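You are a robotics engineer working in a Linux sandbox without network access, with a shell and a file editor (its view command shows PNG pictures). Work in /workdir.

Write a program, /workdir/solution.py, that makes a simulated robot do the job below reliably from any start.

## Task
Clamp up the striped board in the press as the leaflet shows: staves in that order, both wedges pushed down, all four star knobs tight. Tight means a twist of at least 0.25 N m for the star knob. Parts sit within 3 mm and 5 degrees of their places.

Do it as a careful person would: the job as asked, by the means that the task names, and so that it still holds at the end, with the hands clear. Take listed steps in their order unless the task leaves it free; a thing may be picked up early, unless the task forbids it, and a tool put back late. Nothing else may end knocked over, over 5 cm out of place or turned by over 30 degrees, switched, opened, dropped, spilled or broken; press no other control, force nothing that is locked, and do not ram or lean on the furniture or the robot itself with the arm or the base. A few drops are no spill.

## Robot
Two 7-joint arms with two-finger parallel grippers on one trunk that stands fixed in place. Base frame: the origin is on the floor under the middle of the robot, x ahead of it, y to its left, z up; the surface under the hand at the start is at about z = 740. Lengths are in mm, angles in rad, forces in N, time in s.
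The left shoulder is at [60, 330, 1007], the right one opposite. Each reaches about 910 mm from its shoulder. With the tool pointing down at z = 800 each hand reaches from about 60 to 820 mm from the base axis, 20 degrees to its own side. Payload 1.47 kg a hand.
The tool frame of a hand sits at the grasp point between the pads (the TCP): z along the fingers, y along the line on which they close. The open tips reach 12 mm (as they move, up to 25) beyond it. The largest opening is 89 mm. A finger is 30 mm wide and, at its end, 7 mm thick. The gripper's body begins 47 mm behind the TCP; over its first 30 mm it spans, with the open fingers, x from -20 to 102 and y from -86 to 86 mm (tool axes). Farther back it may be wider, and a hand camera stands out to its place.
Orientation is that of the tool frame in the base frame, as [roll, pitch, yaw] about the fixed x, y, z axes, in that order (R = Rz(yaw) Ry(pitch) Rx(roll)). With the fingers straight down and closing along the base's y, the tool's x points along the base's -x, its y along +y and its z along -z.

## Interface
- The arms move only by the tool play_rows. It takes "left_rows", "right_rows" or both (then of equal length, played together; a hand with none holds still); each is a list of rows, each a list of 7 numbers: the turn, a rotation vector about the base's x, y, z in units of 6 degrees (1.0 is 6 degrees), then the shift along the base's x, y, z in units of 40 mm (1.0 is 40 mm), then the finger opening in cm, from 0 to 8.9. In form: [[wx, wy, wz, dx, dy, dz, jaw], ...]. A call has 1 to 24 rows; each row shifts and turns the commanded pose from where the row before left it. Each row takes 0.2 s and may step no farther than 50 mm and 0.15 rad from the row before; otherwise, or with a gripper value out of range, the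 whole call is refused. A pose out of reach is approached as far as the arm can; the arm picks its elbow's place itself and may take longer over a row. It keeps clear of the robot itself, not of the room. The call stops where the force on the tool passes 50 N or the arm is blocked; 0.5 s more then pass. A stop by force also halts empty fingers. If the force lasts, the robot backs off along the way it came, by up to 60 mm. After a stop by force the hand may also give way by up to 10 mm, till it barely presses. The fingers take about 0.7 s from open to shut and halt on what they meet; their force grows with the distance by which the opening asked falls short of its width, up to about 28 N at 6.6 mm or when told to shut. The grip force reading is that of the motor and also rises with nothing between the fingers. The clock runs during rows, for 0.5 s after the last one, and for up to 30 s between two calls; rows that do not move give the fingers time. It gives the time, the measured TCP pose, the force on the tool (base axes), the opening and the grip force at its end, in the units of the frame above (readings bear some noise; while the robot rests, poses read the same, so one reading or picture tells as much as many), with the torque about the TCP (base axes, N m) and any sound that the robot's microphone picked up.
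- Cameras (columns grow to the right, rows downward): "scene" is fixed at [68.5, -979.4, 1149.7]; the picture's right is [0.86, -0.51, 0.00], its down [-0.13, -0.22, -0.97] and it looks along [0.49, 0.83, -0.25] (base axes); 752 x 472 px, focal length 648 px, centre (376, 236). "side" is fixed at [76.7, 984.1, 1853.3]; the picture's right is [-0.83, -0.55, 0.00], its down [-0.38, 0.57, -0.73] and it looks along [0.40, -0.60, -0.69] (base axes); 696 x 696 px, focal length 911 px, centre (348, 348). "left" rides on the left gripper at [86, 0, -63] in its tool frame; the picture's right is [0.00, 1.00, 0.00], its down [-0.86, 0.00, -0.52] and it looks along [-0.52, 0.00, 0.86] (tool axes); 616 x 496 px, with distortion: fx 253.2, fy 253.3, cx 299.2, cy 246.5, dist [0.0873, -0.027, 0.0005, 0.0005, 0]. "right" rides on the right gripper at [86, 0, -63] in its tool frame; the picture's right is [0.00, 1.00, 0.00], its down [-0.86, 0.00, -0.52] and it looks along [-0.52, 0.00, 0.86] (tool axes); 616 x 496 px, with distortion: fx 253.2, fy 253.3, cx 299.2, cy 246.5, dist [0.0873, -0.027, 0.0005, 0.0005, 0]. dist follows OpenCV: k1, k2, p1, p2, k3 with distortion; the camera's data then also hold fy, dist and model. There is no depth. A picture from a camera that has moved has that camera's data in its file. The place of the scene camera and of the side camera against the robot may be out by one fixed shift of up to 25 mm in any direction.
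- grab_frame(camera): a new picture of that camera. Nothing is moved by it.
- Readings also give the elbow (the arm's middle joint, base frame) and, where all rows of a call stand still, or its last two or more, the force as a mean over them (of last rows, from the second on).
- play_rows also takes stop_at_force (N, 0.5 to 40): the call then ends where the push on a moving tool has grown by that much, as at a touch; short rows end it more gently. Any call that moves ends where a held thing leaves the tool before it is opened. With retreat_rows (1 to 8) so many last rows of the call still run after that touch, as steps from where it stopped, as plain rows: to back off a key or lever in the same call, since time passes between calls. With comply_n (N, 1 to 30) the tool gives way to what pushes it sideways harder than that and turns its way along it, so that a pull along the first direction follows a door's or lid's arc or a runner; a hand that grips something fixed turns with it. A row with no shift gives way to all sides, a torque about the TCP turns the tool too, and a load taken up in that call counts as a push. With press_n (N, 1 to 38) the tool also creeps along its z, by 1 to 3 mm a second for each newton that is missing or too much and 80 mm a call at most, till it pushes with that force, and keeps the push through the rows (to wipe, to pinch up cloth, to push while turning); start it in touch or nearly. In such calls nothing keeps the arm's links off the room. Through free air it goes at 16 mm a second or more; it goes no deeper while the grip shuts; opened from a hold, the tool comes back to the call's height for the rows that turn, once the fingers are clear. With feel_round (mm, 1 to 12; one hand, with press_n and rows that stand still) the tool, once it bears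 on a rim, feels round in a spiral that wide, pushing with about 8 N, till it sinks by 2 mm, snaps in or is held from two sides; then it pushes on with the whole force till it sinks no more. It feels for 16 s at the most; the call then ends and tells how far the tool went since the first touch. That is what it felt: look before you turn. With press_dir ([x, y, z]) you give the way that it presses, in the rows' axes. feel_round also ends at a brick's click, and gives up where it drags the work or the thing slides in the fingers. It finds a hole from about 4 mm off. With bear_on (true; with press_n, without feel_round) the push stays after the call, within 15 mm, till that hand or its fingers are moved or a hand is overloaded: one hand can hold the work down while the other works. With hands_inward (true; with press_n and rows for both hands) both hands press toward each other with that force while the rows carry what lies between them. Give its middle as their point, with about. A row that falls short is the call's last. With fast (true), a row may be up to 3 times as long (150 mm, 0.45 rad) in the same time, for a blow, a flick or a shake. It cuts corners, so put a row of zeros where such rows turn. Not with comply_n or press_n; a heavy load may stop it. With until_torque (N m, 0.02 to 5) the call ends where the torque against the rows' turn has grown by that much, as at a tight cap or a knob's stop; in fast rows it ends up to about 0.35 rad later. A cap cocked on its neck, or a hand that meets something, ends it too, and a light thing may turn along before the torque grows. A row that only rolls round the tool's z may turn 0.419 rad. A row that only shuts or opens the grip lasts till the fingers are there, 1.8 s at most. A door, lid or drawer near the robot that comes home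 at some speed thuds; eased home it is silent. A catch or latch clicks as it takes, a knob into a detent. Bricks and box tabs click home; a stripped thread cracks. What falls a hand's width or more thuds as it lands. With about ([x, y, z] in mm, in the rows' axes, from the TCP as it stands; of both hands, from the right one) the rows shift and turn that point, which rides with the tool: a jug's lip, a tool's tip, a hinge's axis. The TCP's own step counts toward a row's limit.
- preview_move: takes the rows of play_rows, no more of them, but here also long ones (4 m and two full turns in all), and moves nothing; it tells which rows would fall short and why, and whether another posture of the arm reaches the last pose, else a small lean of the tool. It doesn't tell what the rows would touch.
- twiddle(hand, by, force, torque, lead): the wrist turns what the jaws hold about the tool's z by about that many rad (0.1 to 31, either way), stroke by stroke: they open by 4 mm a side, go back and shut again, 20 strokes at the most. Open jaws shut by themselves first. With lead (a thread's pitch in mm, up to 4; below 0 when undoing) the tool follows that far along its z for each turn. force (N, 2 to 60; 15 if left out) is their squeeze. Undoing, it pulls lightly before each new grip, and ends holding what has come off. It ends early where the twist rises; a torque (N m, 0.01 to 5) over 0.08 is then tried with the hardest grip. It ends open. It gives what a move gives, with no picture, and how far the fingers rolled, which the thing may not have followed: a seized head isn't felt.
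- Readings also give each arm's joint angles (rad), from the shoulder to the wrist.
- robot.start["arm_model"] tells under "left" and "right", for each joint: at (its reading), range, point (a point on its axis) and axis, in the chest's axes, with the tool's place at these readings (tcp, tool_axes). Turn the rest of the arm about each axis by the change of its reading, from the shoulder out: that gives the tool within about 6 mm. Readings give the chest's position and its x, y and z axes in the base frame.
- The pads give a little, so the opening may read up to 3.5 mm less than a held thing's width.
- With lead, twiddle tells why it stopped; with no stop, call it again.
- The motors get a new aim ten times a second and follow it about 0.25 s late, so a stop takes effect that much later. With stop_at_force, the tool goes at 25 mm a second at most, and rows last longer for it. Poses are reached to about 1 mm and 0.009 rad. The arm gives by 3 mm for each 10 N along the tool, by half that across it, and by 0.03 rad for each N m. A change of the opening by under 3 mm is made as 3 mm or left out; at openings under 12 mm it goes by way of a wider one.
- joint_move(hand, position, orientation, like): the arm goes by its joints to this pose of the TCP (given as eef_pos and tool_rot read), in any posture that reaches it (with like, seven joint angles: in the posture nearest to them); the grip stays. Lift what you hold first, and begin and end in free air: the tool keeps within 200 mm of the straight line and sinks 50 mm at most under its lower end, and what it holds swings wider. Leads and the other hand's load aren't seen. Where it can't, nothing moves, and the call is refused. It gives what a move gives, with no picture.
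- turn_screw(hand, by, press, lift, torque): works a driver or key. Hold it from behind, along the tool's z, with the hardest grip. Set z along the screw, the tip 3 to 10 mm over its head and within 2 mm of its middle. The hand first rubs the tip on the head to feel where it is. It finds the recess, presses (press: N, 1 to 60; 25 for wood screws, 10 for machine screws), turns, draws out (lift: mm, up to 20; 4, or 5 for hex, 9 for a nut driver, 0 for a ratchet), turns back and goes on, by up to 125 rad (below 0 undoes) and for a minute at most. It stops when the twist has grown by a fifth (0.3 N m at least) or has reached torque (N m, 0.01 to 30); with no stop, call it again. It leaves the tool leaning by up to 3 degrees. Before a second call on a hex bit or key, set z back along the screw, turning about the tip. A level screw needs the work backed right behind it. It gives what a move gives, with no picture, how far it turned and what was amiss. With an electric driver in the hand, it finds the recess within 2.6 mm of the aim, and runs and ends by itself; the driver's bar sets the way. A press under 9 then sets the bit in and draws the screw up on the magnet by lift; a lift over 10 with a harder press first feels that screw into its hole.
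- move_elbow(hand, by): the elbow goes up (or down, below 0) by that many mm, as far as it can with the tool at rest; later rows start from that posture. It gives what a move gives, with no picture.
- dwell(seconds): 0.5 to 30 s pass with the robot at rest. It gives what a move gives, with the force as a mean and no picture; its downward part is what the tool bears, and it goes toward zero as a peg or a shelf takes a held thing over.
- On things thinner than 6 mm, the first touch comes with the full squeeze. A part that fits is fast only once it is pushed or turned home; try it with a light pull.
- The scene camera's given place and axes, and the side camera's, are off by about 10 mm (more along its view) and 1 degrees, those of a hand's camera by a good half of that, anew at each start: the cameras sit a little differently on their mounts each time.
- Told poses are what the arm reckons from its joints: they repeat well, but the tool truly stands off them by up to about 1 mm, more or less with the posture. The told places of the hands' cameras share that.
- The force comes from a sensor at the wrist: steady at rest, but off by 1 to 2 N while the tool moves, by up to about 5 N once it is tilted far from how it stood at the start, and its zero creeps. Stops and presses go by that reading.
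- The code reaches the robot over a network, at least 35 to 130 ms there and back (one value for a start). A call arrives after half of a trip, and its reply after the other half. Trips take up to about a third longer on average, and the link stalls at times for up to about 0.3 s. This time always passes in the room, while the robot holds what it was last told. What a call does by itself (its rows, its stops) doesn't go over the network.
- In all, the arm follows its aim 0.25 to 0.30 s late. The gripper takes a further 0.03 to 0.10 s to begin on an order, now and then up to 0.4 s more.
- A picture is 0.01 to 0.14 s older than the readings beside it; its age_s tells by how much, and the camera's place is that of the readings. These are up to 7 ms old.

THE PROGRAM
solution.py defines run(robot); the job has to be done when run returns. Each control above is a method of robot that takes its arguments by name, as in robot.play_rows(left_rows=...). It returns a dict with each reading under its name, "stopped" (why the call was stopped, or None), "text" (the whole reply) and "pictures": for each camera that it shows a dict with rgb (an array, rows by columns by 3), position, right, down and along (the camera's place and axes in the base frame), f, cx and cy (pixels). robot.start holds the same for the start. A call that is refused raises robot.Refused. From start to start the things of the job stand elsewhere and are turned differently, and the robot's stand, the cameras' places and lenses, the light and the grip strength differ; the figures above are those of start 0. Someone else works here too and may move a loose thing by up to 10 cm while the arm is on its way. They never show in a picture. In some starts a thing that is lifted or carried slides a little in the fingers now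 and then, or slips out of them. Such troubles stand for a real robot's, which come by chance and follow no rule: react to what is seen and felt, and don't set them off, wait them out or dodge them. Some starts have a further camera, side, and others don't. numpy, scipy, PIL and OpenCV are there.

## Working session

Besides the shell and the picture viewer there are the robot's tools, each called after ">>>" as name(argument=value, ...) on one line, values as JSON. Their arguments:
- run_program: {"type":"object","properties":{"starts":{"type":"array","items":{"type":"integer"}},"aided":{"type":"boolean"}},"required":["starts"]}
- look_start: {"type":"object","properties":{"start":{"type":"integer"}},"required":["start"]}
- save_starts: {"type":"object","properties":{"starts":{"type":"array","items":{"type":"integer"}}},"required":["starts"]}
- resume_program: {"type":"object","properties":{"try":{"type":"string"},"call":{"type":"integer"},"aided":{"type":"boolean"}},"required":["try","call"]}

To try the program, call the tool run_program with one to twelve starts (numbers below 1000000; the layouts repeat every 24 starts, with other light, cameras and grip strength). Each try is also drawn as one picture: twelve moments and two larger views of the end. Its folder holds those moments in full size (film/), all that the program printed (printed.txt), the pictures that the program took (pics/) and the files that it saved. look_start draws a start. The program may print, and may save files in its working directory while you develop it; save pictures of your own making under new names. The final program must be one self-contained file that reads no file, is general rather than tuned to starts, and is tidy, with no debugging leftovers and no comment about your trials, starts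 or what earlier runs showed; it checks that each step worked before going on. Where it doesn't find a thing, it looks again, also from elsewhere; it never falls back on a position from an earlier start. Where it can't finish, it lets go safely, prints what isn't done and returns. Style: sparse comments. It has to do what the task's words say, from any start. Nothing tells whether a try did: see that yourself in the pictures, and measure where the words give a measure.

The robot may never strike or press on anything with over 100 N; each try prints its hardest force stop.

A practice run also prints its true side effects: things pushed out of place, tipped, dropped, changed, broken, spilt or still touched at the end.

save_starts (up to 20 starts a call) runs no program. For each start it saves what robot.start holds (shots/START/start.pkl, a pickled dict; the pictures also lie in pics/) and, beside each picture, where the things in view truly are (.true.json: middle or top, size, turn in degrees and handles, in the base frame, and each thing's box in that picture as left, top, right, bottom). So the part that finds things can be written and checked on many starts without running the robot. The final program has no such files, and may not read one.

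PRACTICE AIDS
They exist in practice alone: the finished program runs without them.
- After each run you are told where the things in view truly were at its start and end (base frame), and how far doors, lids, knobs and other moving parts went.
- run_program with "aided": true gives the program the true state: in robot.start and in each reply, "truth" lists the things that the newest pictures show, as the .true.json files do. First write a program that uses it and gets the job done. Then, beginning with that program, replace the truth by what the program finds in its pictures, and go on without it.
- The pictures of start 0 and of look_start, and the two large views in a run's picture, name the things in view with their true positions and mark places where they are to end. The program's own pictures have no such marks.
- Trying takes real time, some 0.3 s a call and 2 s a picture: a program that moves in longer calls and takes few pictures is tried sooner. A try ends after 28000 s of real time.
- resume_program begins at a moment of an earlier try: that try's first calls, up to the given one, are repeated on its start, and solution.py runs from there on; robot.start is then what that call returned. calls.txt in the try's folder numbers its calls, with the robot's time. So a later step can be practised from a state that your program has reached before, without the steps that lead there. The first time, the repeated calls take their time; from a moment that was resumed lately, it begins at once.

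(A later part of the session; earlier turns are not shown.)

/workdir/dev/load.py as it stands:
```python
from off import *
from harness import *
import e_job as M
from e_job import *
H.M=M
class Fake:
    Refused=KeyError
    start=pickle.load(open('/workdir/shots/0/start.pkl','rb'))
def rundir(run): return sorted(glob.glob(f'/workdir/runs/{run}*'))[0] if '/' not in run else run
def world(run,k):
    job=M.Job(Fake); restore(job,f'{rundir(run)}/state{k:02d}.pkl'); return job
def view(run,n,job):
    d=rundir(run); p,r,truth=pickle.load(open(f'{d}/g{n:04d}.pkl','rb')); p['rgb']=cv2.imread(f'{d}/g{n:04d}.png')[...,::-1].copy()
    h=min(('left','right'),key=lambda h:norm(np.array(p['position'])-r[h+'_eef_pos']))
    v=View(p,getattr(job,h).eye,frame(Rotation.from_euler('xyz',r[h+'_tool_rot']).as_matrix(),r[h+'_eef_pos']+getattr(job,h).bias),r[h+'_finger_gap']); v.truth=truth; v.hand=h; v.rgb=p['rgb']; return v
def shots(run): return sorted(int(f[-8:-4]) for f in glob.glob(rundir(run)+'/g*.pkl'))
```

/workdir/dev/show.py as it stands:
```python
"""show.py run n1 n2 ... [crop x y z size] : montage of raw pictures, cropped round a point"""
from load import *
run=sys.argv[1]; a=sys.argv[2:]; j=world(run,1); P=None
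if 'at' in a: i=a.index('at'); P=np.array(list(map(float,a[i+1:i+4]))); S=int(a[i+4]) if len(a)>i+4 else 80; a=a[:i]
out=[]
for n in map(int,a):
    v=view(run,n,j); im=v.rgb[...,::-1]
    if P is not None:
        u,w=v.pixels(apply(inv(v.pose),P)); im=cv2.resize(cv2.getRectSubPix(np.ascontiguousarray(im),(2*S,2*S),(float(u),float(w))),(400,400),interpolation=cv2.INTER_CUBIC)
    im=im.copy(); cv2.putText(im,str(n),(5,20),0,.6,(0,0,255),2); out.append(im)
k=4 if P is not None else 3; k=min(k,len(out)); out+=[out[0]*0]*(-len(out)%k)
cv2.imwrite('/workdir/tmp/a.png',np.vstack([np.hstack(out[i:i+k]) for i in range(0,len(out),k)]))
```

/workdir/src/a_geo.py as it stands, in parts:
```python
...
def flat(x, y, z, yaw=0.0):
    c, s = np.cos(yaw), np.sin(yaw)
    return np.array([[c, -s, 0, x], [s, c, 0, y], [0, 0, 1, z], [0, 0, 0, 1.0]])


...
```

```bash
cd /workdir; cat src/b_vis.py
```

```text
from a_geo import *
# ---------------------------------------------------------------- pictures

CAMERA = flat(86, 0, -63, pi / 2) @ turned(-rad(31.05), 0, 0)  # in the tool frame
CELL = 2.5
GRID_X, GRID_Y = np.meshgrid(np.arange(200, 1120, CELL), np.arange(-720, 860, CELL), indexing="ij")


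def slopes(layer, blur):
    return np.dstack(np.gradient(cv2.GaussianBlur(np.float32(layer), (0, 0), blur)))


class Eye:
    """What is known of one hand camera: how it sits on its mount, and the table's hue in its pictures."""

    def __init__(self):
        self.mount, self.doubt, self.grey = CAMERA, 14, None


class View:
    def __init__(self, picture, eye, tool, gap):
        self.eye, self.tool, self.gap = eye, tool, gap
        self.image = cv2.GaussianBlur(picture["rgb"].astype(np.float32), (0, 0), 0.7)
        self.focal = np.array([picture["f"], picture.get("fy", picture["f"])])
        self.centre = np.array([picture["cx"], picture["cy"]])
        self.lens = np.array(picture.get("dist", np.zeros(5)))
        self.refresh()

    def refresh(self):
        self.pose = self.tool @ self.eye.mount
        self.maps, self.layers, self.uphill = {}, None, None
        fingers = self.outline(hand_shape(self.gap).corners, inv(self.eye.mount))
        size = 2 * self.eye.doubt + 1
        self.free = 1 - cv2.dilate(fingers, np.ones((size, size), np.uint8))

    def pixels(self, X):
        """Points in the camera's frame to pixels."""
        z = np.maximum(X[..., 2], 1e-3)
        x, y = X[..., 0] / z, X[..., 1] / z
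        r = np.minimum(x * x + y * y, 3.0)
        k1, k2, p1, p2, k3 = self.lens
        gain = 1 + r * (k1 + r * (k2 + r * k3))
        bent = np.stack([x * gain + 2 * p1 * x * y + p2 * (r + 2 * x * x),
                         y * gain + p1 * (r + 2 * y * y) + 2 * p2 * x * y], -1)
        return np.clip(bent * self.focal + self.centre, -5000, 5000)

    def outline(self, bodies, to_camera, corner=0, size=None):
        mask = np.zeros(size or self.image.shape[:2], np.uint8)
        for corners in bodies:
            X = apply(to_camera, corners)
            if X[:, 2].min() > 5:
                cv2.fillConvexPoly(mask, cv2.convexHull(np.round((self.pixels(X) - corner) * 16).astype(np.int32)), 1, shift=4)
        return mask

    def lookalikes(self, kind, things):
        """The pixels taken up by known things that could pass for one of the kind."""
        bodies = [apply(thing.pose, thing.kind.corners) for thing in things if thing.kind is kind]
        for thing in things if kind.name in ("ash", "walnut") else ():
            if thing.kind in (PRESS, HOLDER):
                bodies += [apply(thing.pose, corners) for corners in thing.kind.shape.corners[thing.kind is PRESS:]]
        return cv2.dilate(self.outline(bodies, inv(self.pose)), np.ones((3, 3), np.uint8))

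    def from_above(self, layer, z):
        """A layer of the picture on the grid, as if all that it shows lay at the height z."""
        if z not in self.maps:
            X = apply(inv(self.pose), np.stack([GRID_X, GRID_Y, np.full(GRID_X.shape, z)], -1))
            uv = self.pixels(X).astype(np.float32)
            uv[np.hypot(X[..., 0], X[..., 1]) > 1.65 * X[..., 2]] = -99
            self.maps[z] = cv2.convertMaps(uv, None, cv2.CV_16SC2)
        return cv2.remap(layer, *self.maps[z], cv2.INTER_LINEAR)

    def brightening(self):
        """At each sharp edge of the picture, the direction from dark to light."""
        if self.uphill is None:
            slope = slopes(np.log(self.image[..., 1] + 6), 0.3)
            size = norm(slope, axis=2, keepdims=True)
            self.uphill = np.float32(slope * ramp(size, 0.02, 0.08) / (size + 1e-6) * self.free[..., None])
        return self.uphill

    def colour(self, name):
        """How well each pixel matches a colour, judged against the grey of the table."""
        if self.layers is None:
            logs = np.log(np.maximum(self.image, 0) + 6)
            tone = np.dstack([logs[..., 0] - logs[..., 1], logs[..., 2] - logs[..., 1], logs.max(2)])
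            seen = self.from_above(self.free * np.float32(1), TABLE) > 0.99
            seen &= (GRID_X > 300) & (GRID_X < 850) & (abs(GRID_Y - 80) < 480)
            tones = self.from_above(tone, TABLE)[seen]
            if self.eye.grey is None:
                self.eye.grey = np.median(tones, 0)
            like = tones[abs(tones - self.eye.grey)[:, :2].max(1) < 0.04]
            grey = np.median(like, 0) if len(like) > 300 else self.eye.grey
            r, b, v = np.moveaxis(tone - grey.astype(np.float32), 2, 0)
            v = np.where(v > 0, v / np.clip((np.log(261) - grey[2]) / 0.25, 0.4, 1), v)  # little is brighter than a glaring table
            self.layers = dict(tone=(r, b, v, ramp(self.image.max(2), 244, 253) * ramp(v, 0.04, 0.12)))
        if name not in self.layers:
            self.layers[name] = (COLOURS[name](*self.layers["tone"]) * self.free).astype(np.float32)
        return self.layers[name]


COLOURS = {  # from log red/green, log blue/green, log brightness and glare
    "padauk": lambda r, b, v, g: ramp(r, 0.3, 0.45),
    "walnut": lambda r, b, v, g: ramp(r, 0.1, 0.17) * ramp(r, 0.45, 0.33) * ramp(b, -0.5, -0.35) * ramp(v, 0.2, 0.08),
    "ash": lambda r, b, v, g: ramp(r, 0.24, 0.18) * ramp(b, -0.45, -0.35)
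    * np.max([g, ramp(v, 0.1, 0.25) * ramp(r - b, 0, 0.05), ramp(r - b, 0.26, 0.33) * ramp(r + b, 0.03, -0.02)], 0),
    "bar": lambda r, b, v, g: ramp(b - r, 0.2, 0.45),
    "wedge": lambda r, b, v, g: ramp(b + r, -0.25, -0.45) * ramp(r, 0.45, 0.3),
    "knob": lambda r, b, v, g: ramp(v, -0.05, -0.35) * ramp(abs(r - b), 0.3, 0.18),
    "pine": lambda r, b, v, g: np.maximum(g, ramp(r - b, 0.1, 0.25) * ramp(v, 0.03, 0.2)) * ramp(r, 0.35, 0.25) * ramp(b, -0.6, -0.45),
    "paper": lambda r, b, v, g: ramp(v, 0.08, 0.22) * ramp(abs(r - b), 0.2, 0.1),
    "table": lambda r, b, v, g: ramp(np.hypot(r, b), 0.1, 0.06) * ramp(v, 0.25, 0.15) * ramp(v, -0.6, -0.4),
}


def hidden(solids, eye, X):
    out = np.zeros(len(X), bool)
    for normals, offsets in solids:
        speed = (X - eye) @ normals.T
        with np.errstate(divide="ignore", invalid="ignore"):
            t = (offsets - 0.3 - normals @ eye) / speed
        out |= np.where(speed < 0, t, 0).max(1).clip(0) < np.where(speed > 0, t, 1).min(1)
    return out


def edge_points(shape, view, to_camera, others):
    """Points along the shape's visible edges: (point, pixel, direction in the picture, weight)."""
    eye = inv(to_camera)[:3, 3]
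    a, along = shape.ends[:, 0], shape.ends[:, 1] - shape.ends[:, 0]
    ray = eye - a - along / 2
    distance = norm(ray, axis=1)
    ray /= distance[:, None]
    facing = np.einsum("eij,ej->ei", shape.normals, ray)
    sharp = (shape.normals[:, 0] * shape.normals[:, 1]).sum(1) < 0.7
    shown = np.where(sharp, facing.max(1) > 0.05, facing.prod(1) < 0)
    span = norm(np.cross(along, ray), axis=1) * view.focal[0] / distance / 5
    count = np.where(shown, np.clip(np.round(span), 1, 60), 0).astype(int)
    e = np.repeat(np.arange(len(count)), count)
    t = (np.arange(len(e)) - np.repeat(np.cumsum(count) - count, count) + 0.5) / count[e]
    X = a[e] + along[e] * t[:, None]
    seen = apply(to_camera, X)
    uv = view.pixels(seen)
    size = np.array(view.free.shape[::-1])
    cell = np.clip(uv, 0, size - 1).astype(int)
    ok = (uv > 4).all(1) & (uv < size - 5).all(1) & ((view.free[cell[:, 1], cell[:, 0]] > 0) | (shape is PADS))
    ok &= (seen[:, 2] > 20) & (np.hypot(seen[:, 0], seen[:, 1]) < 1.65 * seen[:, 2])
    ok[ok] = ~hidden(shape.solids, eye, X[ok])
    for thing in others:
        local = inv(thing.pose) @ view.pose
        ok[ok] = ~hidden(thing.kind.shape.solids, local[:3, 3], apply(local, seen[ok]))
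    e, X, uv = e[ok], X[ok], uv[ok]
    tangent = view.pixels(apply(to_camera, X + 0.1 * along[e] / norm(along[e], axis=1)[:, None])) - uv
    tangent /= norm(tangent, axis=1)[:, None] + 1e-9
    return X, uv, tangent, np.minimum(span[e] / count[e], 1) * shape.weights[e]


def nearest_edges(view, uv, tangent, reach):
    """Looks across each edge point for the picture's edge: (direction, offset, strength from 0 to 1)."""
    across = np.c_[-tangent[:, 1], tangent[:, 0]]
    steps = np.arange(-reach - 1.5, reach + 1.6, 0.5)
    profile = 0
    for side in (-1.5, 0, 1.5):
        line = ((uv + side * tangent)[:, None] + steps[:, None] * across[:, None]).astype(np.float32)
        profile = profile + cv2.remap(view.image, line, None, cv2.INTER_CUBIC, borderMode=cv2.BORDER_REPLICATE) / 3
    slope, steps = norm(profile[:, 2:] - profile[:, :-2], axis=2), steps[2:-2]
    before, here, after = slope[:, :-2], slope[:, 1:-1], slope[:, 2:]
    merit = ((here >= before) & (here > after)) * np.minimum(here, 25) * np.exp(-0.5 * (steps / (0.6 * reach)) ** 2)
    best = np.arange(len(uv)), merit.argmax(1)
    found = merit[best] > 0
    bend = np.minimum(before[best] - 2 * here[best] + after[best], -1e-6)
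    offset = steps[best[1]] + found * 0.25 * (before[best] - after[best]) / bend
    return across, offset, found * ramp(here[best], 3, 12)


def fit_edges(shapes, views, to_cameras, sigma, reaches, others=(), seeds=None):
    """Finds the parameters x, about 0 within sigma, for which to_cameras(x) lays each shape on its view's edges.

    Returns x, the share of the visible edges that the pictures bear out, and how much edge is visible.
    """
    sigma = np.array(sigma, float)
    x, axes = np.zeros(len(sigma)), np.eye(len(sigma))[sigma > 0]
    stiffness = 1 / sigma[sigma > 0] ** 2
    for reach in reaches:
        matches = []
        for i, (shape, view, C) in enumerate(zip(shapes, views, seeds or to_cameras(x))):
            X, uv, tangent, weight = edge_points(shape, view, C, others)
            if len(X):
                across, offset, strength = nearest_edges(view, uv, tangent, reach)
                matches.append((i, X, across, uv + across * offset[:, None], weight, strength))
        if not matches:
            return x, 0.0, 0.0

        def misses(y):
            C = to_cameras(y)
            return np.concatenate([((views[i].pixels(apply(C[i], X)) - goal) * across).sum(1)
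                                   for i, X, across, goal, _, _ in matches])

        weight, strength = (np.concatenate([m[k] for m in matches]) for k in (4, 5))
        miss = misses(x)
        slope = np.array([(misses(x + 0.01 * axis) - miss) / 0.01 for axis in axes]).T
        left = np.zeros(len(miss)) if seeds else miss
        for _ in range(6):
            w = weight * strength / (1 + (left / max(0.5, reach / 4)) ** 2) ** 2
            step = -np.linalg.solve((slope.T * w) @ slope + np.diag(stiffness), (slope.T * w) @ miss + stiffness * (axes @ x))
            left = miss + slope @ step
        x, seeds = x + step @ axes, None
    return x, float((weight * ramp(strength, 0, 0.4) * ramp(abs(left), 1.5, 0.7)).sum() / weight.sum()), float(weight.sum())


ON_TABLE = (15, 15, 0, 0, 0, 20)


def refit(kind, pose, views, others=(), sigma=ON_TABLE, reaches=(8, 6, 4, 3, 2), axes=np.eye(3)):
    """Returns the fitted pose, its support from 0 to 1, and how much edge is visible. Sigma is along the axes."""
    centre = frame(axes, pose[:3, 3])
    rest, cameras = inv(centre) @ pose, [inv(view.pose) @ centre for view in views]
    x, support, amount = fit_edges([kind.shape] * len(views), views, lambda x: [C @ nudge(x) @ rest for C in cameras],
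                                   sigma, reaches, others)
    return centre @ nudge(x) @ rest, support, amount


def colour_map(views, name, z, kind=None, known=()):
    """The colour on the grid as the views agree on it, leaving out what the known things account for."""
    total, weight = 0, 0
    for view in views:
        x, y, height = view.pose[:3, 3] - (0, 0, z)
        near = (height ** 2 / ((GRID_X - x) ** 2 + (GRID_Y - y) ** 2 + height ** 2)) ** 2
        layer = view.colour(name) * (1 - view.lookalikes(kind, known) if kind else 1)
        total = total + near * view.from_above(layer, z)
        weight = weight + near * view.from_above(view.free * np.float32(1), z)
    return (total / np.maximum(weight, 1e-6)).astype(np.float32)


def ground_cells(points):
    """The grid cells under the convex hull of the points."""
    xy = (points[:, :2] - (GRID_X[0, 0], GRID_Y[0, 0])) / CELL
    return cv2.fillConvexPoly(np.zeros(GRID_X.shape, np.uint8), cv2.convexHull(np.round(xy[:, ::-1]).astype(np.int32)), 1)


def footprint(kind, pose, grow=0):
    size = 2 * int(grow / CELL) + 1
    return cv2.dilate(ground_cells(apply(pose, kind.corners)), cv2.getStructuringElement(cv2.MORPH_ELLIPSE, (size, size))) > 0


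def height_map(things):
    heights = np.full(GRID_X.shape, TABLE, np.float32)
    for thing in things:
        for corners in thing.kind.shape.corners:
            corners = apply(thing.pose, corners)
            heights = np.maximum(heights, ground_cells(corners) * np.float32(corners[:, 2].max()))
    return heights


def sample(layer, places, border):
    return cv2.remap(layer, np.float32(places.reshape(len(places), -1, 2)), None, cv2.INTER_LINEAR, borderValue=border).reshape(places.shape[:-1])


def on_grid(layer, X, border):
    return sample(layer, (X[..., 1::-1] - (GRID_Y[0, 0], GRID_X[0, 0])) / CELL, border)


def height_over(ground, X):
    return X[..., 2] - on_grid(ground, X, TABLE)


def stencil(patches, yaw):
    """A filter from rectangles (x0, x1, y0, y1, weight), turned about the origin; later ones cover earlier ones.

    With a yaw of None, x is the distance from the origin.
    """
    n = int(max(np.hypot(max(map(abs, p[:2])), max(map(abs, p[2:4]))) for p in patches) / CELL) + 1
    gx, gy = np.mgrid[-n:n + 1, -n:n + 1] * CELL
    x, y = (np.hypot(gx, gy), 0 * gx) if yaw is None else apply(flat(0, 0, 0, -yaw), np.dstack([gx, gy, gx])).transpose(2, 0, 1)[:2]
    out = np.zeros(x.shape, np.float32)
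    for x0, x1, y0, y1, weight in patches:
        out[(x >= x0) & (x <= x1) & (y >= y0) & (y <= y1)] = weight
    return np.maximum(out, 0) / np.maximum(out, 0).sum() - np.minimum(out, 0) / min(np.minimum(out, 0).sum(), -1) * 0.7


def matches(layer, patches, yaws, count, least, apart):
    """The best places (x, y, yaw) for a stencil on a layer of the grid."""
    best, turn = np.full(layer.shape, -1, np.float32), np.zeros(layer.shape)
    for yaw in yaws:
        score = cv2.filter2D(layer, -1, stencil(patches, yaw), borderType=cv2.BORDER_CONSTANT)
        turn[score > best] = yaw or 0
        best = np.maximum(best, score)
    places = []
    while len(places) < count and best.max() > least:
        cell = np.unravel_index(best.argmax(), best.shape)
        x, y, yaw = GRID_X[cell], GRID_Y[cell], turn[cell]
        places.append((x, y, yaw))
        dx, dy = GRID_X - x, GRID_Y - y
        best[(abs(dx * np.cos(yaw) + dy * np.sin(yaw)) < apart[0]) & (abs(dy * np.cos(yaw) - dx * np.sin(yaw)) < apart[1])] = -1
    return places


PRESS_STENCIL = [(-220, 44, -149, 149, -1), (0, 30, -135, 135, 1), (-142, 0, -135, -112, 1), (-142, 0, 112, 135, 1),
                 (-204, -164, -62, -22, 1), (-204, -164, 22, 62, 1)]


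def find_press(views, near=None):
    layer = colour_map(views, "pine", TABLE + 33)
    yaws, places = rad(np.arange(-40, 41, 5)), []
    if near is not None:
        layer, yaws = layer * footprint(PRESS, near, 45), [heading(near[:3, 0])]
        places = [(*near[:2, 3], *yaws)]
    places += matches(layer, PRESS_STENCIL, yaws, 5 if near is None else 1, 0.1, (20, 20))
    fits = [refit(PRESS, flat(x, y, TABLE, yaw), views, sigma=(15, 15, 6, 1, 1, 5), reaches=(10, 8, 6, 4, 3, 2)) for x, y, yaw in places]
    pose, support, _ = max(fits, key=lambda fit: fit[1], default=(None, 0, 0))
    return pose if support > 0.4 else None


def calibrate(views, seen):
    """Fits a camera's mount and the press together. Seen holds the press's pose as each view shows it."""
    eye, press = views[0].eye, mean_on_table(seen)
    seeds = [inv(view.pose) @ pose for view, pose in zip(views, seen)]

    def to_cameras(x):
        from_tool, slack = inv(eye.mount @ nudge(x[6:])), x[12:].reshape(-1, 3)  # the tool stands a little off its reading
        return ([from_tool @ inv(view.tool) @ frame(p=off) @ press @ nudge(x) for view, off in zip(views, slack)]
                + [from_tool] * len(views))

    sigma = (30, 30, 0, 0, 0, 10) + (6, 6, 6, 1, 1, 1) + (0.2, 0.2, 0.2) * len(views)
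    for shapes in ([PRESS.shape], [PRESS.shape, PADS]):
        shapes = [shape for shape in shapes for _ in views]
        x, support, _ = fit_edges(shapes, views * 2, to_cameras, sigma, (4, 5, 4, 3, 2), seeds=seeds)
        press, seeds = press @ nudge(x), None
        eye.mount, eye.doubt = eye.mount @ nudge(x[6:]), 3
    return press, support


def find_table(views, press):
    """The grid cells of the table top, less its rim."""
    grey = (colour_map(views, "table", TABLE) > 0.5) | footprint(PRESS, press, 10)
    grey = cv2.morphologyEx(grey.astype(np.uint8), cv2.MORPH_OPEN, np.ones((5, 5), np.uint8))
    labels = cv2.connectedComponents(grey)[1]
    top = labels == np.median(labels[footprint(PRESS, press)])
    top = cv2.fillConvexPoly(np.zeros_like(grey), cv2.convexHull(cv2.findNonZero(top.astype(np.uint8))), 1)
    return (cv2.erode(top, np.ones((17, 17), np.uint8)) > 0) & (GRID_X > 245)


def find_leaflet(views, press):
    layer = colour_map(views, "paper", TABLE) * (GRID_X > press[0, 3] + 40)
    places = matches(layer, [(-20, 40, -240, 240, -1), (0, 40, -210, 210, 1)], rad(np.arange(-30, 31, 2)), 4, 0.1, (15, 30))
    fits = [refit(LEAFLET, flat(x, y, TABLE, yaw), views, sigma=(15, 30, 0, 0, 0, 5), reaches=(14, 10, 8, 6, 4, 3, 2))
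            for x, y, yaw in places]
    pose, support, _ = max(fits, key=lambda fit: fit[1], default=(None, 0, 0))
    return pose if support > 0.4 else None


def colour_match(kind, pose, views, others):
    """How much of the thing's outline has its colour, less how much of that colour lies just outside."""
    inside, outside = [np.zeros(0)], [np.zeros(0)]
    for view in views:
        to_camera = inv(view.pose)
        body = view.outline(kind.shape.corners, to_camera @ pose)
        if body.any():
            rim = cv2.dilate(body, np.ones((9, 9), np.uint8)) > cv2.dilate(body, np.ones((3, 3), np.uint8))
            clear = view.free > view.lookalikes(kind, others)
            colour = view.colour("pine" if kind is HOLDER else kind.name)
            inside.append(colour[(body > 0) & clear])
            outside.append(colour[rim & clear])
    inside, outside = np.concatenate(inside), np.concatenate(outside)
    return inside.sum() / max(len(inside), 20) - outside.sum() / max(len(outside), 20)


def dark_outline(kind, pose, views):
    """How much of the thing's outline is dark against what lies behind it. A glossy thing has no sure colour."""
    dark, length = 0, 20
    for view in views:
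        body = view.outline(kind.shape.corners, inv(view.pose) @ pose)
        x, y, width, height = cv2.boundingRect(body)
        box = np.s_[max(y - 5, 0):y + height + 5, max(x - 5, 0):x + width + 5]
        rim = -slopes(body[box], 1) * view.free[box][..., None]
        dark, length = dark + (rim * view.brightening()[box]).sum(), length + norm(rim, axis=2).sum()
    return dark / length


def judge(kind, guesses, views, others, ground=None, **options):
    """Fits each guess and returns the best: (merit from 0 to 1, pose)."""
    best = (0.0, guesses[0])
    for guess in guesses:
        pose, support, amount = refit(kind, guess, views, others, **options)
        if amount > 6 and support > 0.3:
            merit = 0.6 * support + 0.4 * (dark_outline(kind, pose, views) if kind is KNOB else colour_match(kind, pose, views, others))
            if ground is not None:
                merit -= 0.3 * ramp(height_over(ground, apply(pose, kind.corners)).min(), -3, -9)
            best = max(best, (merit, pose), key=lambda pair: pair[0])
    return best


def judge_on_table(kind, guesses, views, others):
    """A stick's long edges fit anywhere along it, so its best fit is tried against others further along."""
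    merit, pose = judge(kind, guesses, views, others)
    if kind.long and 0.15 < merit < 0.92:
        guesses = sorted((pose @ flat(d, 0, 0) for d in range(-104, 105, 8)), key=lambda guess: -colour_match(kind, guess, views, others))
        slid = judge(kind, guesses[:5], views, others)
        if slid[0] > merit + 0.04:
            return slid
    return merit, pose


def showing(views, point, count=3):
    """The views that show a point best."""
    def worth(view):
        X = apply(inv(view.pose), point)
        u, v = view.pixels(X).astype(int)
        height, width = view.free.shape
        return X[2] / (X @ X) if X[2] > 0 and 10 < u < width - 10 and 10 < v < height - 10 and view.free[v, u] else 0

    return [view for view in sorted(views, key=worth, reverse=True)[:count] if worth(view)]


def likely_places(kind, views, area, others, z, count):
    """Places (x, y, yaw) where the kind's colour makes its shape, if its top is at the height z."""
    length, width, _ = 2 * kind.half
    name = "pine" if kind is HOLDER else kind.name
    if kind is KNOB:
        rings = [(21, 28, 0, 0, -1), (7.5, 15, 0, 0, 1), (0, 5.5, 0, 0, -10)]
        return [place for view in views
                for place in matches(colour_map([view], name, z, kind, others) * area, rings, [None], count + 2, 0.35, (20, 20))]
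    patches = [(-length / 2 - 10, length / 2 + 10, -width / 2 - 10, width / 2 + 10, -1),
               (-length / 2, length / 2, -width / 2, width / 2, 1)]
    yaws = rad(np.arange(0, 180, 4)) if length > 100 else [0]
    return matches(colour_map(views, name, z, kind, others) * area, patches, yaws, count + 3, 0.12, (length * 0.75, width * 0.75))


def find_parts(kind, views, area, others, count):
    """Up to count upright things of a kind on an area of the table or, knobs, on their holder; the surest first."""
    floors = [(0, area)] + [(20, footprint(HOLDER, thing.pose)) for thing in others if thing.kind is HOLDER and kind is KNOB]
    found = []
    for rise, floor in floors:
        top, tried = TABLE + rise + (36 if kind is WEDGE else 21), []
        for x, y, yaw in likely_places(kind, views, floor, others, top, count):
            if kind is not KNOB or all(np.hypot(x - a, y - b) > 6 for a, b in tried):
                tried.append((x, y))
                yaws = rad(np.arange(0, 360, 30)) if kind is WEDGE else rad(np.arange(0, 60, 20)) if kind is KNOB else [yaw]
                guesses = [flat(x, y, rise, a) @ kind.rests[0] for a in yaws]
                found.append(judge_on_table(kind, guesses, showing(views, (x, y, top)), others))
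    things = []
    for merit, pose in sorted(found, key=lambda pair: -pair[0]):
        seen = showing(views, pose[:3, 3])
        if len(things) < count and merit > kind.sure and colour_match(kind, pose, seen, others + things) > 0.1:
            if all((abs(apply(inv(thing.pose), pose[:3, 3]))[:2] > 1.6 * kind.half[:2]).any() for thing in things):
                things.append(Thing(kind, pose))
                note('found', kind.name, merit, pose, colour_match(kind, pose, seen, others + things[:-1]))
    return things


def likely_poses(kind, views, others, near, radius):
    """Poses of any orientation about a point in which the thing's surface has its colour in all views, the best first."""
    rng, hull = np.random.default_rng(0), ConvexHull(kind.corners)
    faces = kind.corners[hull.simplices]
    areas = norm(np.cross(faces[:, 1] - faces[:, 0], faces[:, 2] - faces[:, 0]), axis=1)
    chosen = rng.choice(len(faces), 90, p=areas / areas.sum())
    skin, normals = np.einsum("nk,nkj->nj", rng.dirichlet([0.5] * 3, 90), faces[chosen]), hull.equations[chosen, :3]
    heights, unknown = height_map(others), 0.35
    under, beside = cv2.erode(heights, np.ones((3, 3), np.uint8)), cv2.dilate(heights, np.ones((9, 9), np.uint8))
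    layers = [cv2.GaussianBlur(np.where(view.free > view.lookalikes(kind, others), view.colour(kind.name), unknown), (0, 0), 1.5)
              for view in views]

    def fitness(X):
        colours = [sample(layer, view.pixels(apply(inv(view.pose), X)), unknown) for view, layer in zip(views, layers)]
        return np.mean(colours, 0) - ramp(height_over(under, X), -1, -8)

    def score(R, p):
        X, weight = skin @ R.transpose(0, 2, 1) + p[:, None], 0.4 + np.maximum(R[:, 2] @ normals.T, 0)
        floating = np.maximum(*(height_over(beside, X[:, end * skin[:, 0] * kind.long >= 0]).min(1) for end in (-1, 1)))
        return (fitness(X) * weight).sum(1) / weight.sum(1) - 0.5 * ramp(floating, 4, 40)

    seeds = rng.uniform((near[0] - radius, near[1] - radius, TABLE + 5), (near[0] + radius, near[1] + radius, TABLE + 95), (400, 500, 3))
    p = seeds.reshape(-1, 3)[np.argsort(-fitness(seeds), axis=None)[:2000]]
    angles = rng.uniform(-pi, pi, (len(p), 3)) * (1, 0.04 if kind.long else 0.5, 1)
    R = Rotation.from_euler("xyz", angles).as_matrix()
    best = score(R, p)
    for size, keep in ((8, 800), (5, 500), (3, 300), (2, 200), (1, 200)):
        for _ in range(14):
            steps = rng.normal(0, size, (2, len(p), 3)) * (rng.random((2, len(p), 3)) < 0.4)
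            p2 = p + np.einsum("nij,nj->ni", R, steps[0] * (3 if kind.long else 1, 1, 1))
            R2 = R @ rotv(steps[1] / np.maximum(np.roll(kind.half, 1), np.roll(kind.half, 2)))
            new = score(R2, p2)
            better = new > best
            R[better], p[better], best[better] = R2[better], p2[better], new[better]
        order = np.argsort(-best)[:keep]
        R, p, best = R[order], p[order], best[order]
    poses = []
    for pose in map(frame, R[best > 0.45], p[best > 0.45]):
        if not any(np.less(kind.apart(pose, other), (8, 0.4)).all() for other in poses):
            poses.append(pose)
    return poses


def knob_poses(views, point, ground):
    """Poses about a point in which a knob's outline is dark against what lies behind it: [(score, pose)]."""
    shifts = np.array(list(product(np.arange(-15, 16, 1.5), repeat=3)))
    windows = []
    for view in showing(views, point):
        to_camera = inv(view.pose)
        u, v = middle = view.pixels(apply(to_camera, point)).astype(int)
        window = np.pad(view.brightening(), ((80, 80), (80, 80), (0, 0)))[v:v + 161, u:u + 161]
        offsets = np.clip(view.pixels(apply(to_camera, point + shifts)) - middle + 32.5, 0, 64).astype(int)
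        windows.append((view, to_camera, middle, window, tuple(offsets.T[::-1])))
    guesses, above = [], height_over(ground, point + shifts)
    for n, spin in product(range(150) if windows else (), (0, pi / 6)):
        pose = flat(*point, 2.4 * n) @ turned(0, np.arccos(1 - n / 74.5), 0) @ flat(0, 0, 0, spin)
        score = -0.3 * ramp(above + (KNOB.corners @ pose[2, :3]).min(), -3, -9)
        for view, to_camera, middle, window, offsets in windows:
            rim = -slopes(view.outline(KNOB.shape.corners, to_camera @ pose, middle - 48, (97, 97)), 1)
            score += cv2.matchTemplate(window, rim / (norm(rim, axis=2).sum() + 1), cv2.TM_CCORR)[offsets] / len(windows)
        guesses.append((score.max(), frame(p=shifts[score.argmax()]) @ pose))
    return guesses


def locate(kind, views, others, near, radius):
    """Finds a thing that may lie any way and on top of others. Returns (merit, pose)."""
    guesses, points = likely_poses(kind, views, others, near, radius), []
    ground = cv2.erode(height_map(others), np.ones((5, 5), np.uint8))
    if kind is KNOB:
        for pose in guesses:
            points += [pose[:3, 3]] * all(norm(pose[:3, 3] - point) > 18 for point in points)
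        scored = [guess for point in points[:5] for guess in knob_poses(views, point, ground)]
        guesses = [pose for _, pose in sorted(scored, key=lambda guess: -guess[0])]
    if not guesses:
        return 0.0, None
    options = dict(ground=ground, sigma=(6, 6, 6, 20, 20, 20), reaches=(5, 4, 3, 2) if kind is KNOB else (8, 6, 5, 4, 3, 2))
    pose = judge(kind, guesses[:24], views, others, **options)[1]
    turns = [np.eye(4), turned(pi / 2, 0, 0)]
    if not kind.long:
        turns = [turned(*w) for w in Rotation.create_group("O").as_rotvec()]
    if kind is KNOB:
        turns = [flat(0, 0, z) @ turned(flip, 0, 0) for z, flip in ((0, 0), (0, pi), (10.5, pi))]
    merit, pose = judge(kind, [pose @ turn for turn in turns], views, others, **options)
    level = judge(kind, [levelled(pose)], views, others, ground, sigma=(4, 4, 4, 0, 0, 10), reaches=(5, 4, 3, 2))
    return level if level[0] > merit - 0.03 and difference(level[1], pose)[1] < 0.25 else (merit, pose)
```

```bash
cd /workdir/dev; timeout 100 python show.py 023_start182 275 285 297 301 at 717 -110 780 70; cp ../tmp/a.png ../tmp/a1.png; timeout 100 python show.py 023_start182 275 285 297 ; cp ../tmp/a.png ../tmp/a2.png;  timeout 100 python show.py 023_start187 355 381 407 430; cp ../tmp/a.png ../tmp/a3.png; grep -n -A14 '^WEDGE\|^def wedge' ../src/a_geo.py | head -40
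```

```text
180:def wedge_shape():
181-    """Its upright face looks along x."""
182-    foot = [(-6, -12, -25), (16, -12, -25), (16, 12, -25), (-6, 12, -25)]
183-    top = [(-16, -12, 25), (16, -12, 25), (16, 12, 25), (-16, 12, 25)]
184-    return Shape().prism(foot, top, weights=(1, 1, 1)).room(-16, 16, -12, 12, -25, 25)
185-
186-
187-def knob_shape():
188-    low, high = (circle(0, 0, z, 17 + 2.2 * np.cos(np.arange(48) * pi / 4), 48) for z in (-0.5, 11))
189-    s = Shape().prism(low, high, weights=(1, 1, 1), solid=False)
190-    s.prism(circle(0, 0, -0.5, 15), circle(0, 0, 11, 15), weights=(0, 0, 0))
191-    s.prism(circle(0, 0, -11, 9.5), circle(0, 0, -0.5, 9.5), weights=(1, 1, 0))
192-    for z in (-11, 11.6):
193-        s.mark(circle(0, 0, z, 6.2), (0, 0, np.sign(z)), 3).mark(circle(0, 0, z, 3.5), (0, 0, np.sign(z)))
194-    for k in range(3):
--
279:WEDGE = Kind("wedge", wedge_shape(), (16, 12, 25))
280-KNOB = Kind("knob", knob_shape(), (19, 19, 11), twins=[flat(0, 0, 0, a) for a in rad(np.arange(0, 360, 10))], sure=0.6)
281-HOLDER = Kind("holder", Shape().box(-112.5, 112.5, -60, 60, -10, 10), (112.5, 60, 10))
282-PRESS = Kind("press", press_shape(), (0, 0, 0))
283-LEAFLET = Kind("leaflet", leaflet_shape(), (0, 0, 0))
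284-PADS = open_pads_shape()
285-STOCK = {**{kind: ORDER.count(name) for name, kind in STAVES.items()}, BAR: 2, WEDGE: 2, KNOB: 4}
```

View /workdir/tmp/a2.png

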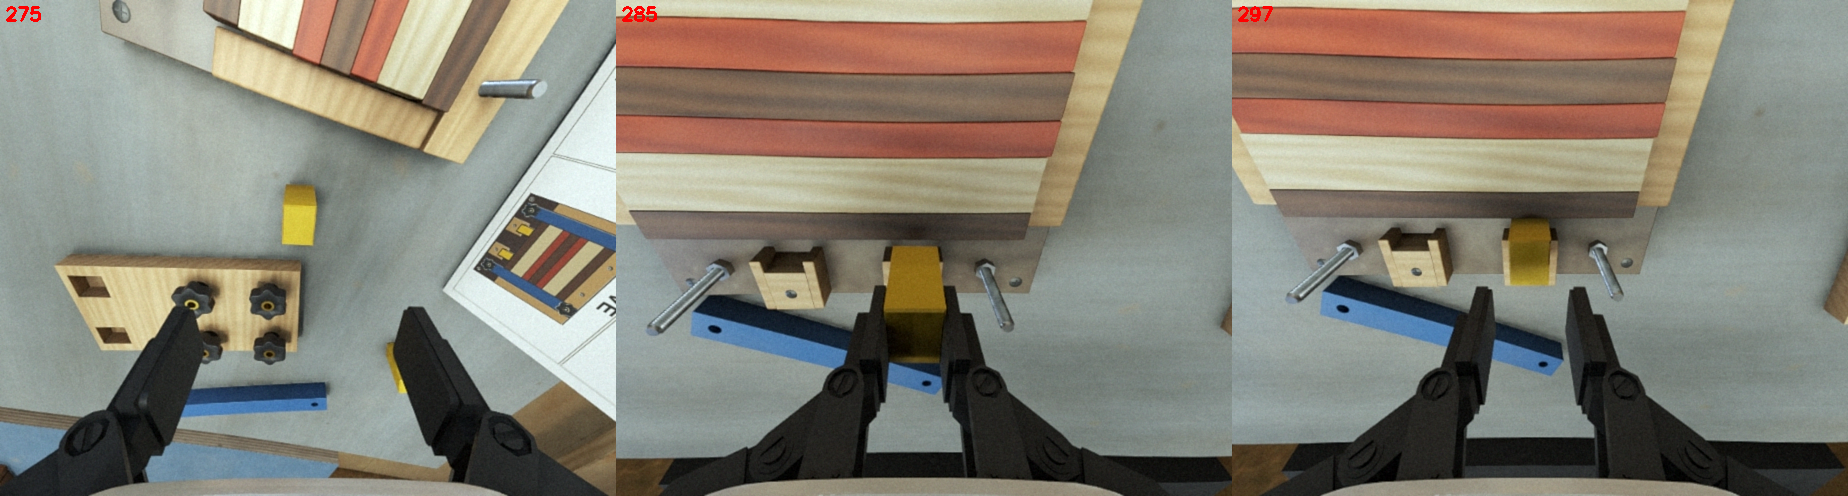

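View /workdir/tmp/a3.png

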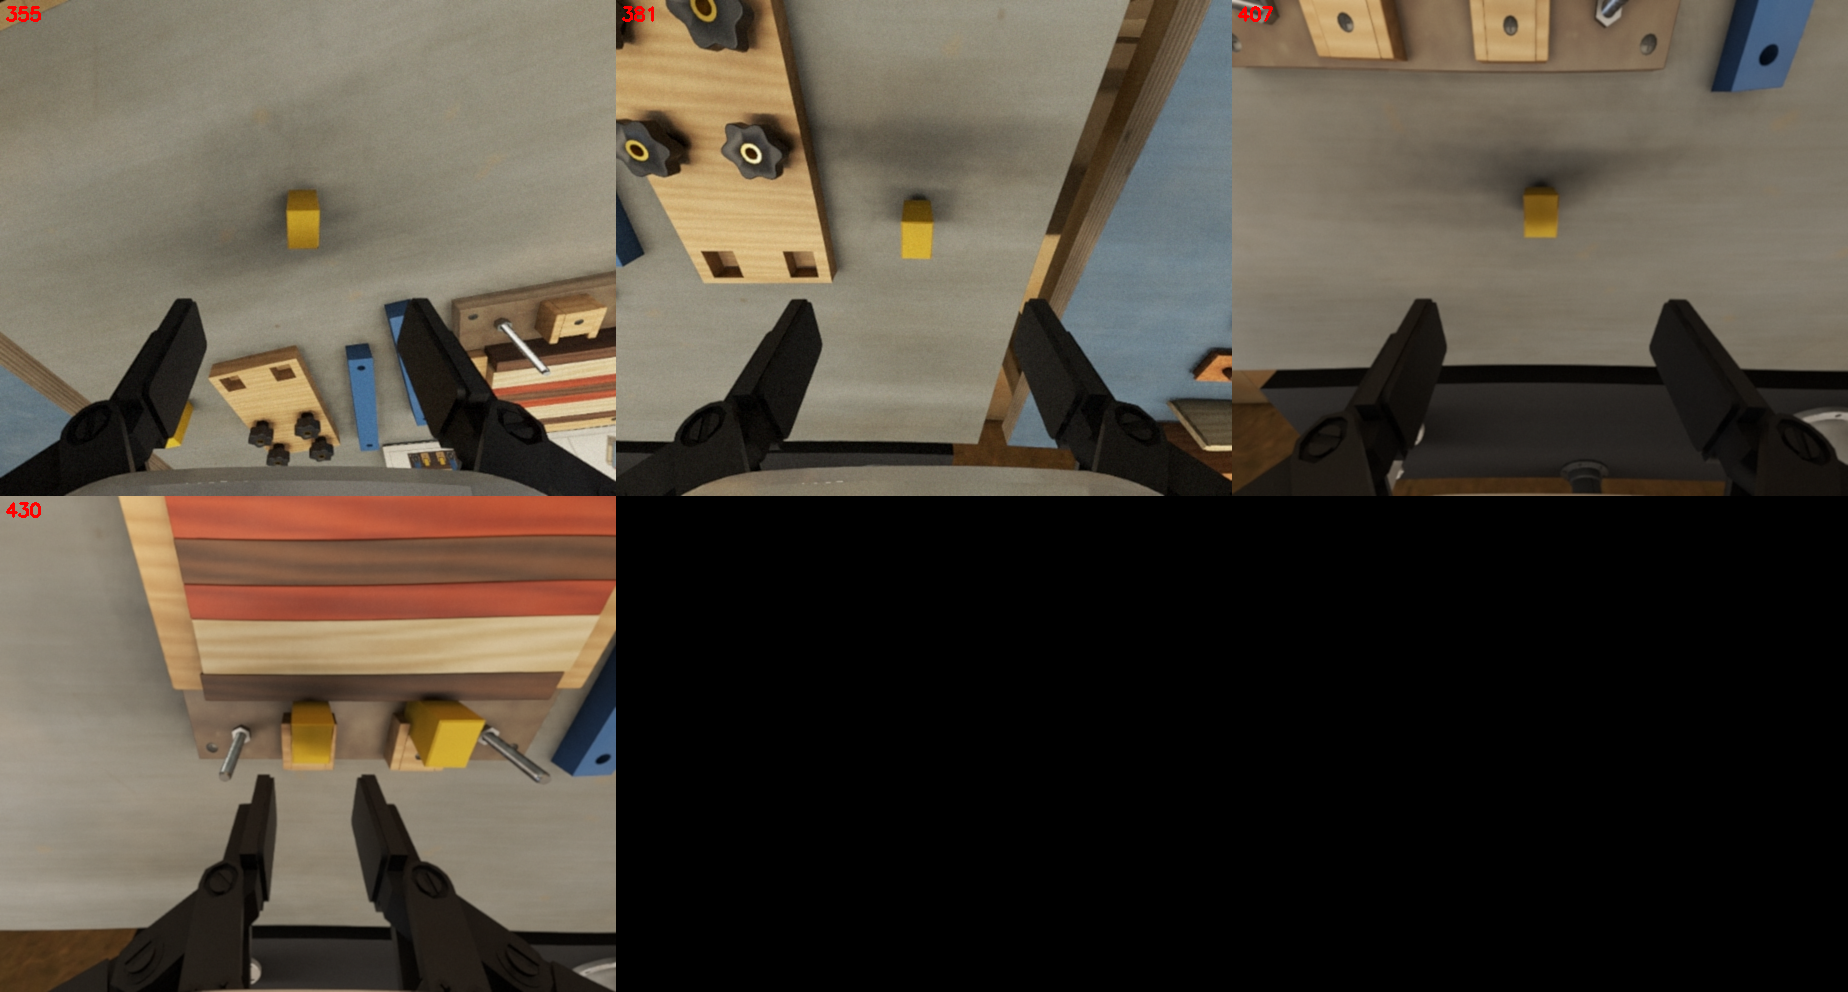

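```bash
cd /workdir/dev; cat > t_wedge.py <<'EOF'
from load import *
def truth_pose(t):
    return flat(t['middle'][0],t['middle'][1],0,0)
run=sys.argv[1]; j=world(run,1)
for n in map(int,sys.argv[2:]):
    v=view(run,n,j)
    for t in v.truth:
        if 'wedge' in str(t.get('name',t)): print(n,{k:x for k,x in t.items() if k!='box'})
EOF
timeout 100 python t_wedge.py 023_start182 275 285 297 301;  timeout 100 python t_wedge.py 023_start187 355 381 407 430; cat t_upd.py | head -50
```

```text
275 {'name': 'yellow wedge', 'centre': [896.0, -258.0, 765.0], 'size': [24.0, 32.0, 50.0], 'yaw': 115.0, 'tilt': 0, 'foot_top_z': [740.0, 790.0]}
275 {'name': 'yellow wedge', 'centre': [715.0, -106.0, 765.0], 'size': [24.0, 32.0, 50.0], 'yaw': 15.0, 'tilt': 0, 'foot_top_z': [740.0, 790.0]}
285 {'name': 'yellow wedge', 'centre': [896.0, -258.0, 765.0], 'size': [24.0, 32.0, 50.0], 'yaw': 115.0, 'tilt': 0, 'foot_top_z': [740.0, 790.0]}
285 {'name': 'yellow wedge', 'centre': [624.0, 57.0, 818.0], 'size': [24.0, 32.0, 50.0], 'yaw': -90.0, 'tilt': 0, 'foot_top_z': [793.0, 843.0]}
297 {'name': 'yellow wedge', 'centre': [896.0, -258.0, 765.0], 'size': [24.0, 32.0, 50.0], 'yaw': 115.0, 'tilt': 0, 'foot_top_z': [740.0, 790.0]}
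297 {'name': 'yellow wedge', 'centre': [618.0, 58.0, 784.0], 'size': [24.0, 32.0, 50.0], 'yaw': -90.0, 'tilt': 0, 'foot_top_z': [759.0, 809.0]}
301 {'name': 'yellow wedge', 'centre': [896.0, -258.0, 765.0], 'size': [24.0, 32.0, 50.0], 'yaw': 115.0, 'tilt': 0, 'foot_top_z': [740.0, 790.0]}
301 {'name': 'yellow wedge', 'centre': [618.0, 58.0, 784.0], 'size': [24.0, 32.0, 50.0], 'yaw': -90.0, 'tilt': 0, 'foot_top_z': [759.0, 809.0]}
355 {'name': 'yellow wedge', 'centre': [623.0, -375.0, 765.0], 'size': [24.0, 32.0, 50.0], 'yaw': -89.0, 'tilt': 0, 'foot_top_z': [740.0, 790.0]}
355 {'name': 'yellow wedge', 'centre': [368.0, -114.0, 765.0], 'size': [24.0, 32.0, 50.0], 'yaw': 74.0, 'tilt': 0, 'foot_top_z': [740.0, 790.0]}
381 {'name': 'yellow wedge', 'centre': [623.0, -375.0, 765.0], 'size': [24.0, 32.0, 50.0], 'yaw': -89.0, 'tilt': 0, 'foot_top_z': [740.0, 790.0]}
381 {'name': 'yellow wedge', 'centre': [568.0, 108.0, 785.0], 'size': [24.0, 32.0, 50.0], 'yaw': -90.0, 'tilt': 0, 'foot_top_z': [759.0, 810.0]}
407 {'name': 'yellow wedge', 'centre': [437.0, 90.0, 765.0], 'size': [24.0, 32.0, 50.0], 'yaw': 90.0, 'tilt': 0, 'foot_top_z': [740.0, 790.0]}
407 {'name': 'yellow wedge', 'centre': [568.0, 108.0, 785.0], 'size': [24.0, 32.0, 50.0], 'yaw': -90.0, 'tilt': 0, 'foot_top_z': [759.0, 810.0]}
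430 {'name': 'yellow wedge', 'centre': [573.0, 191.0, 785.0], 'size': [24.0, 32.0, 50.0], 'yaw': 90.0, 'tilt': 11, 'foot_top_z': [758.0, 813.0]}
430 {'name': 'yellow wedge', 'centre': [568.0, 108.0, 784.0], 'size': [24.0, 32.0, 50.0], 'yaw': -90.0, 'tilt': 0, 'foot_top_z': [759.0, 809.0]}
"""close look before a pick against the truth, for sticks, from wrong guesses"""
from load import *
K={k.name:k for k in STOCK}; E=[]
for d in [d for a in sys.argv[1:] for d in sorted(glob.glob(f'/workdir/runs/{a}*'))]:
    run=os.path.basename(d); out=[]; kind=None
    for l in open(d+'/log.txt'):
        w=l.split()
        if w[2]=='STEP': k=int(w[3])
        if w[2]=='plan': kind=K[w[4]]; at=np.array([float(w[7][1:]),float(w[8]),float(w[9])])
        if w[2]=='view' and kind and kind.long:
            job=world(run,k); v=view(run,int(w[0]),job)
            c=min([t for t in v.truth if kind.name in t['name']],key=lambda t:norm(t['centre']-at),default=None)
            if c and not c.get('tilt') and norm(c['centre']-at)<40:
                P=flat(*c['centre'],rad(c['yaw'])+pi/2*(c['size'][1]>c['size'][0])); P=P@flat(0,0,0,pi*(P[:3,0]@v.tool[:3,0]<0)); errs=[]
                others=[t for t in job.things if t.kind is not kind or norm(t.at-P[:3,3])>35]
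                for dx in (0,12,-12,30,-30,60,-60):
                    m,p=judge_on_table(kind,[P@flat(dx,0,0)],[v],others); errs.append(apply(inv(P),p[:3,3])[0])
                E.append(errs)
                if max(map(abs,errs))>4: out.append('%s%s:%s'%(kind.name[0],w[0],'/'.join('%d'%round(e) for e in errs)))
            kind=None
    print(run[4:],*out,flush=True)
print(len(E),(abs(np.array(E))>4).sum(0))
```

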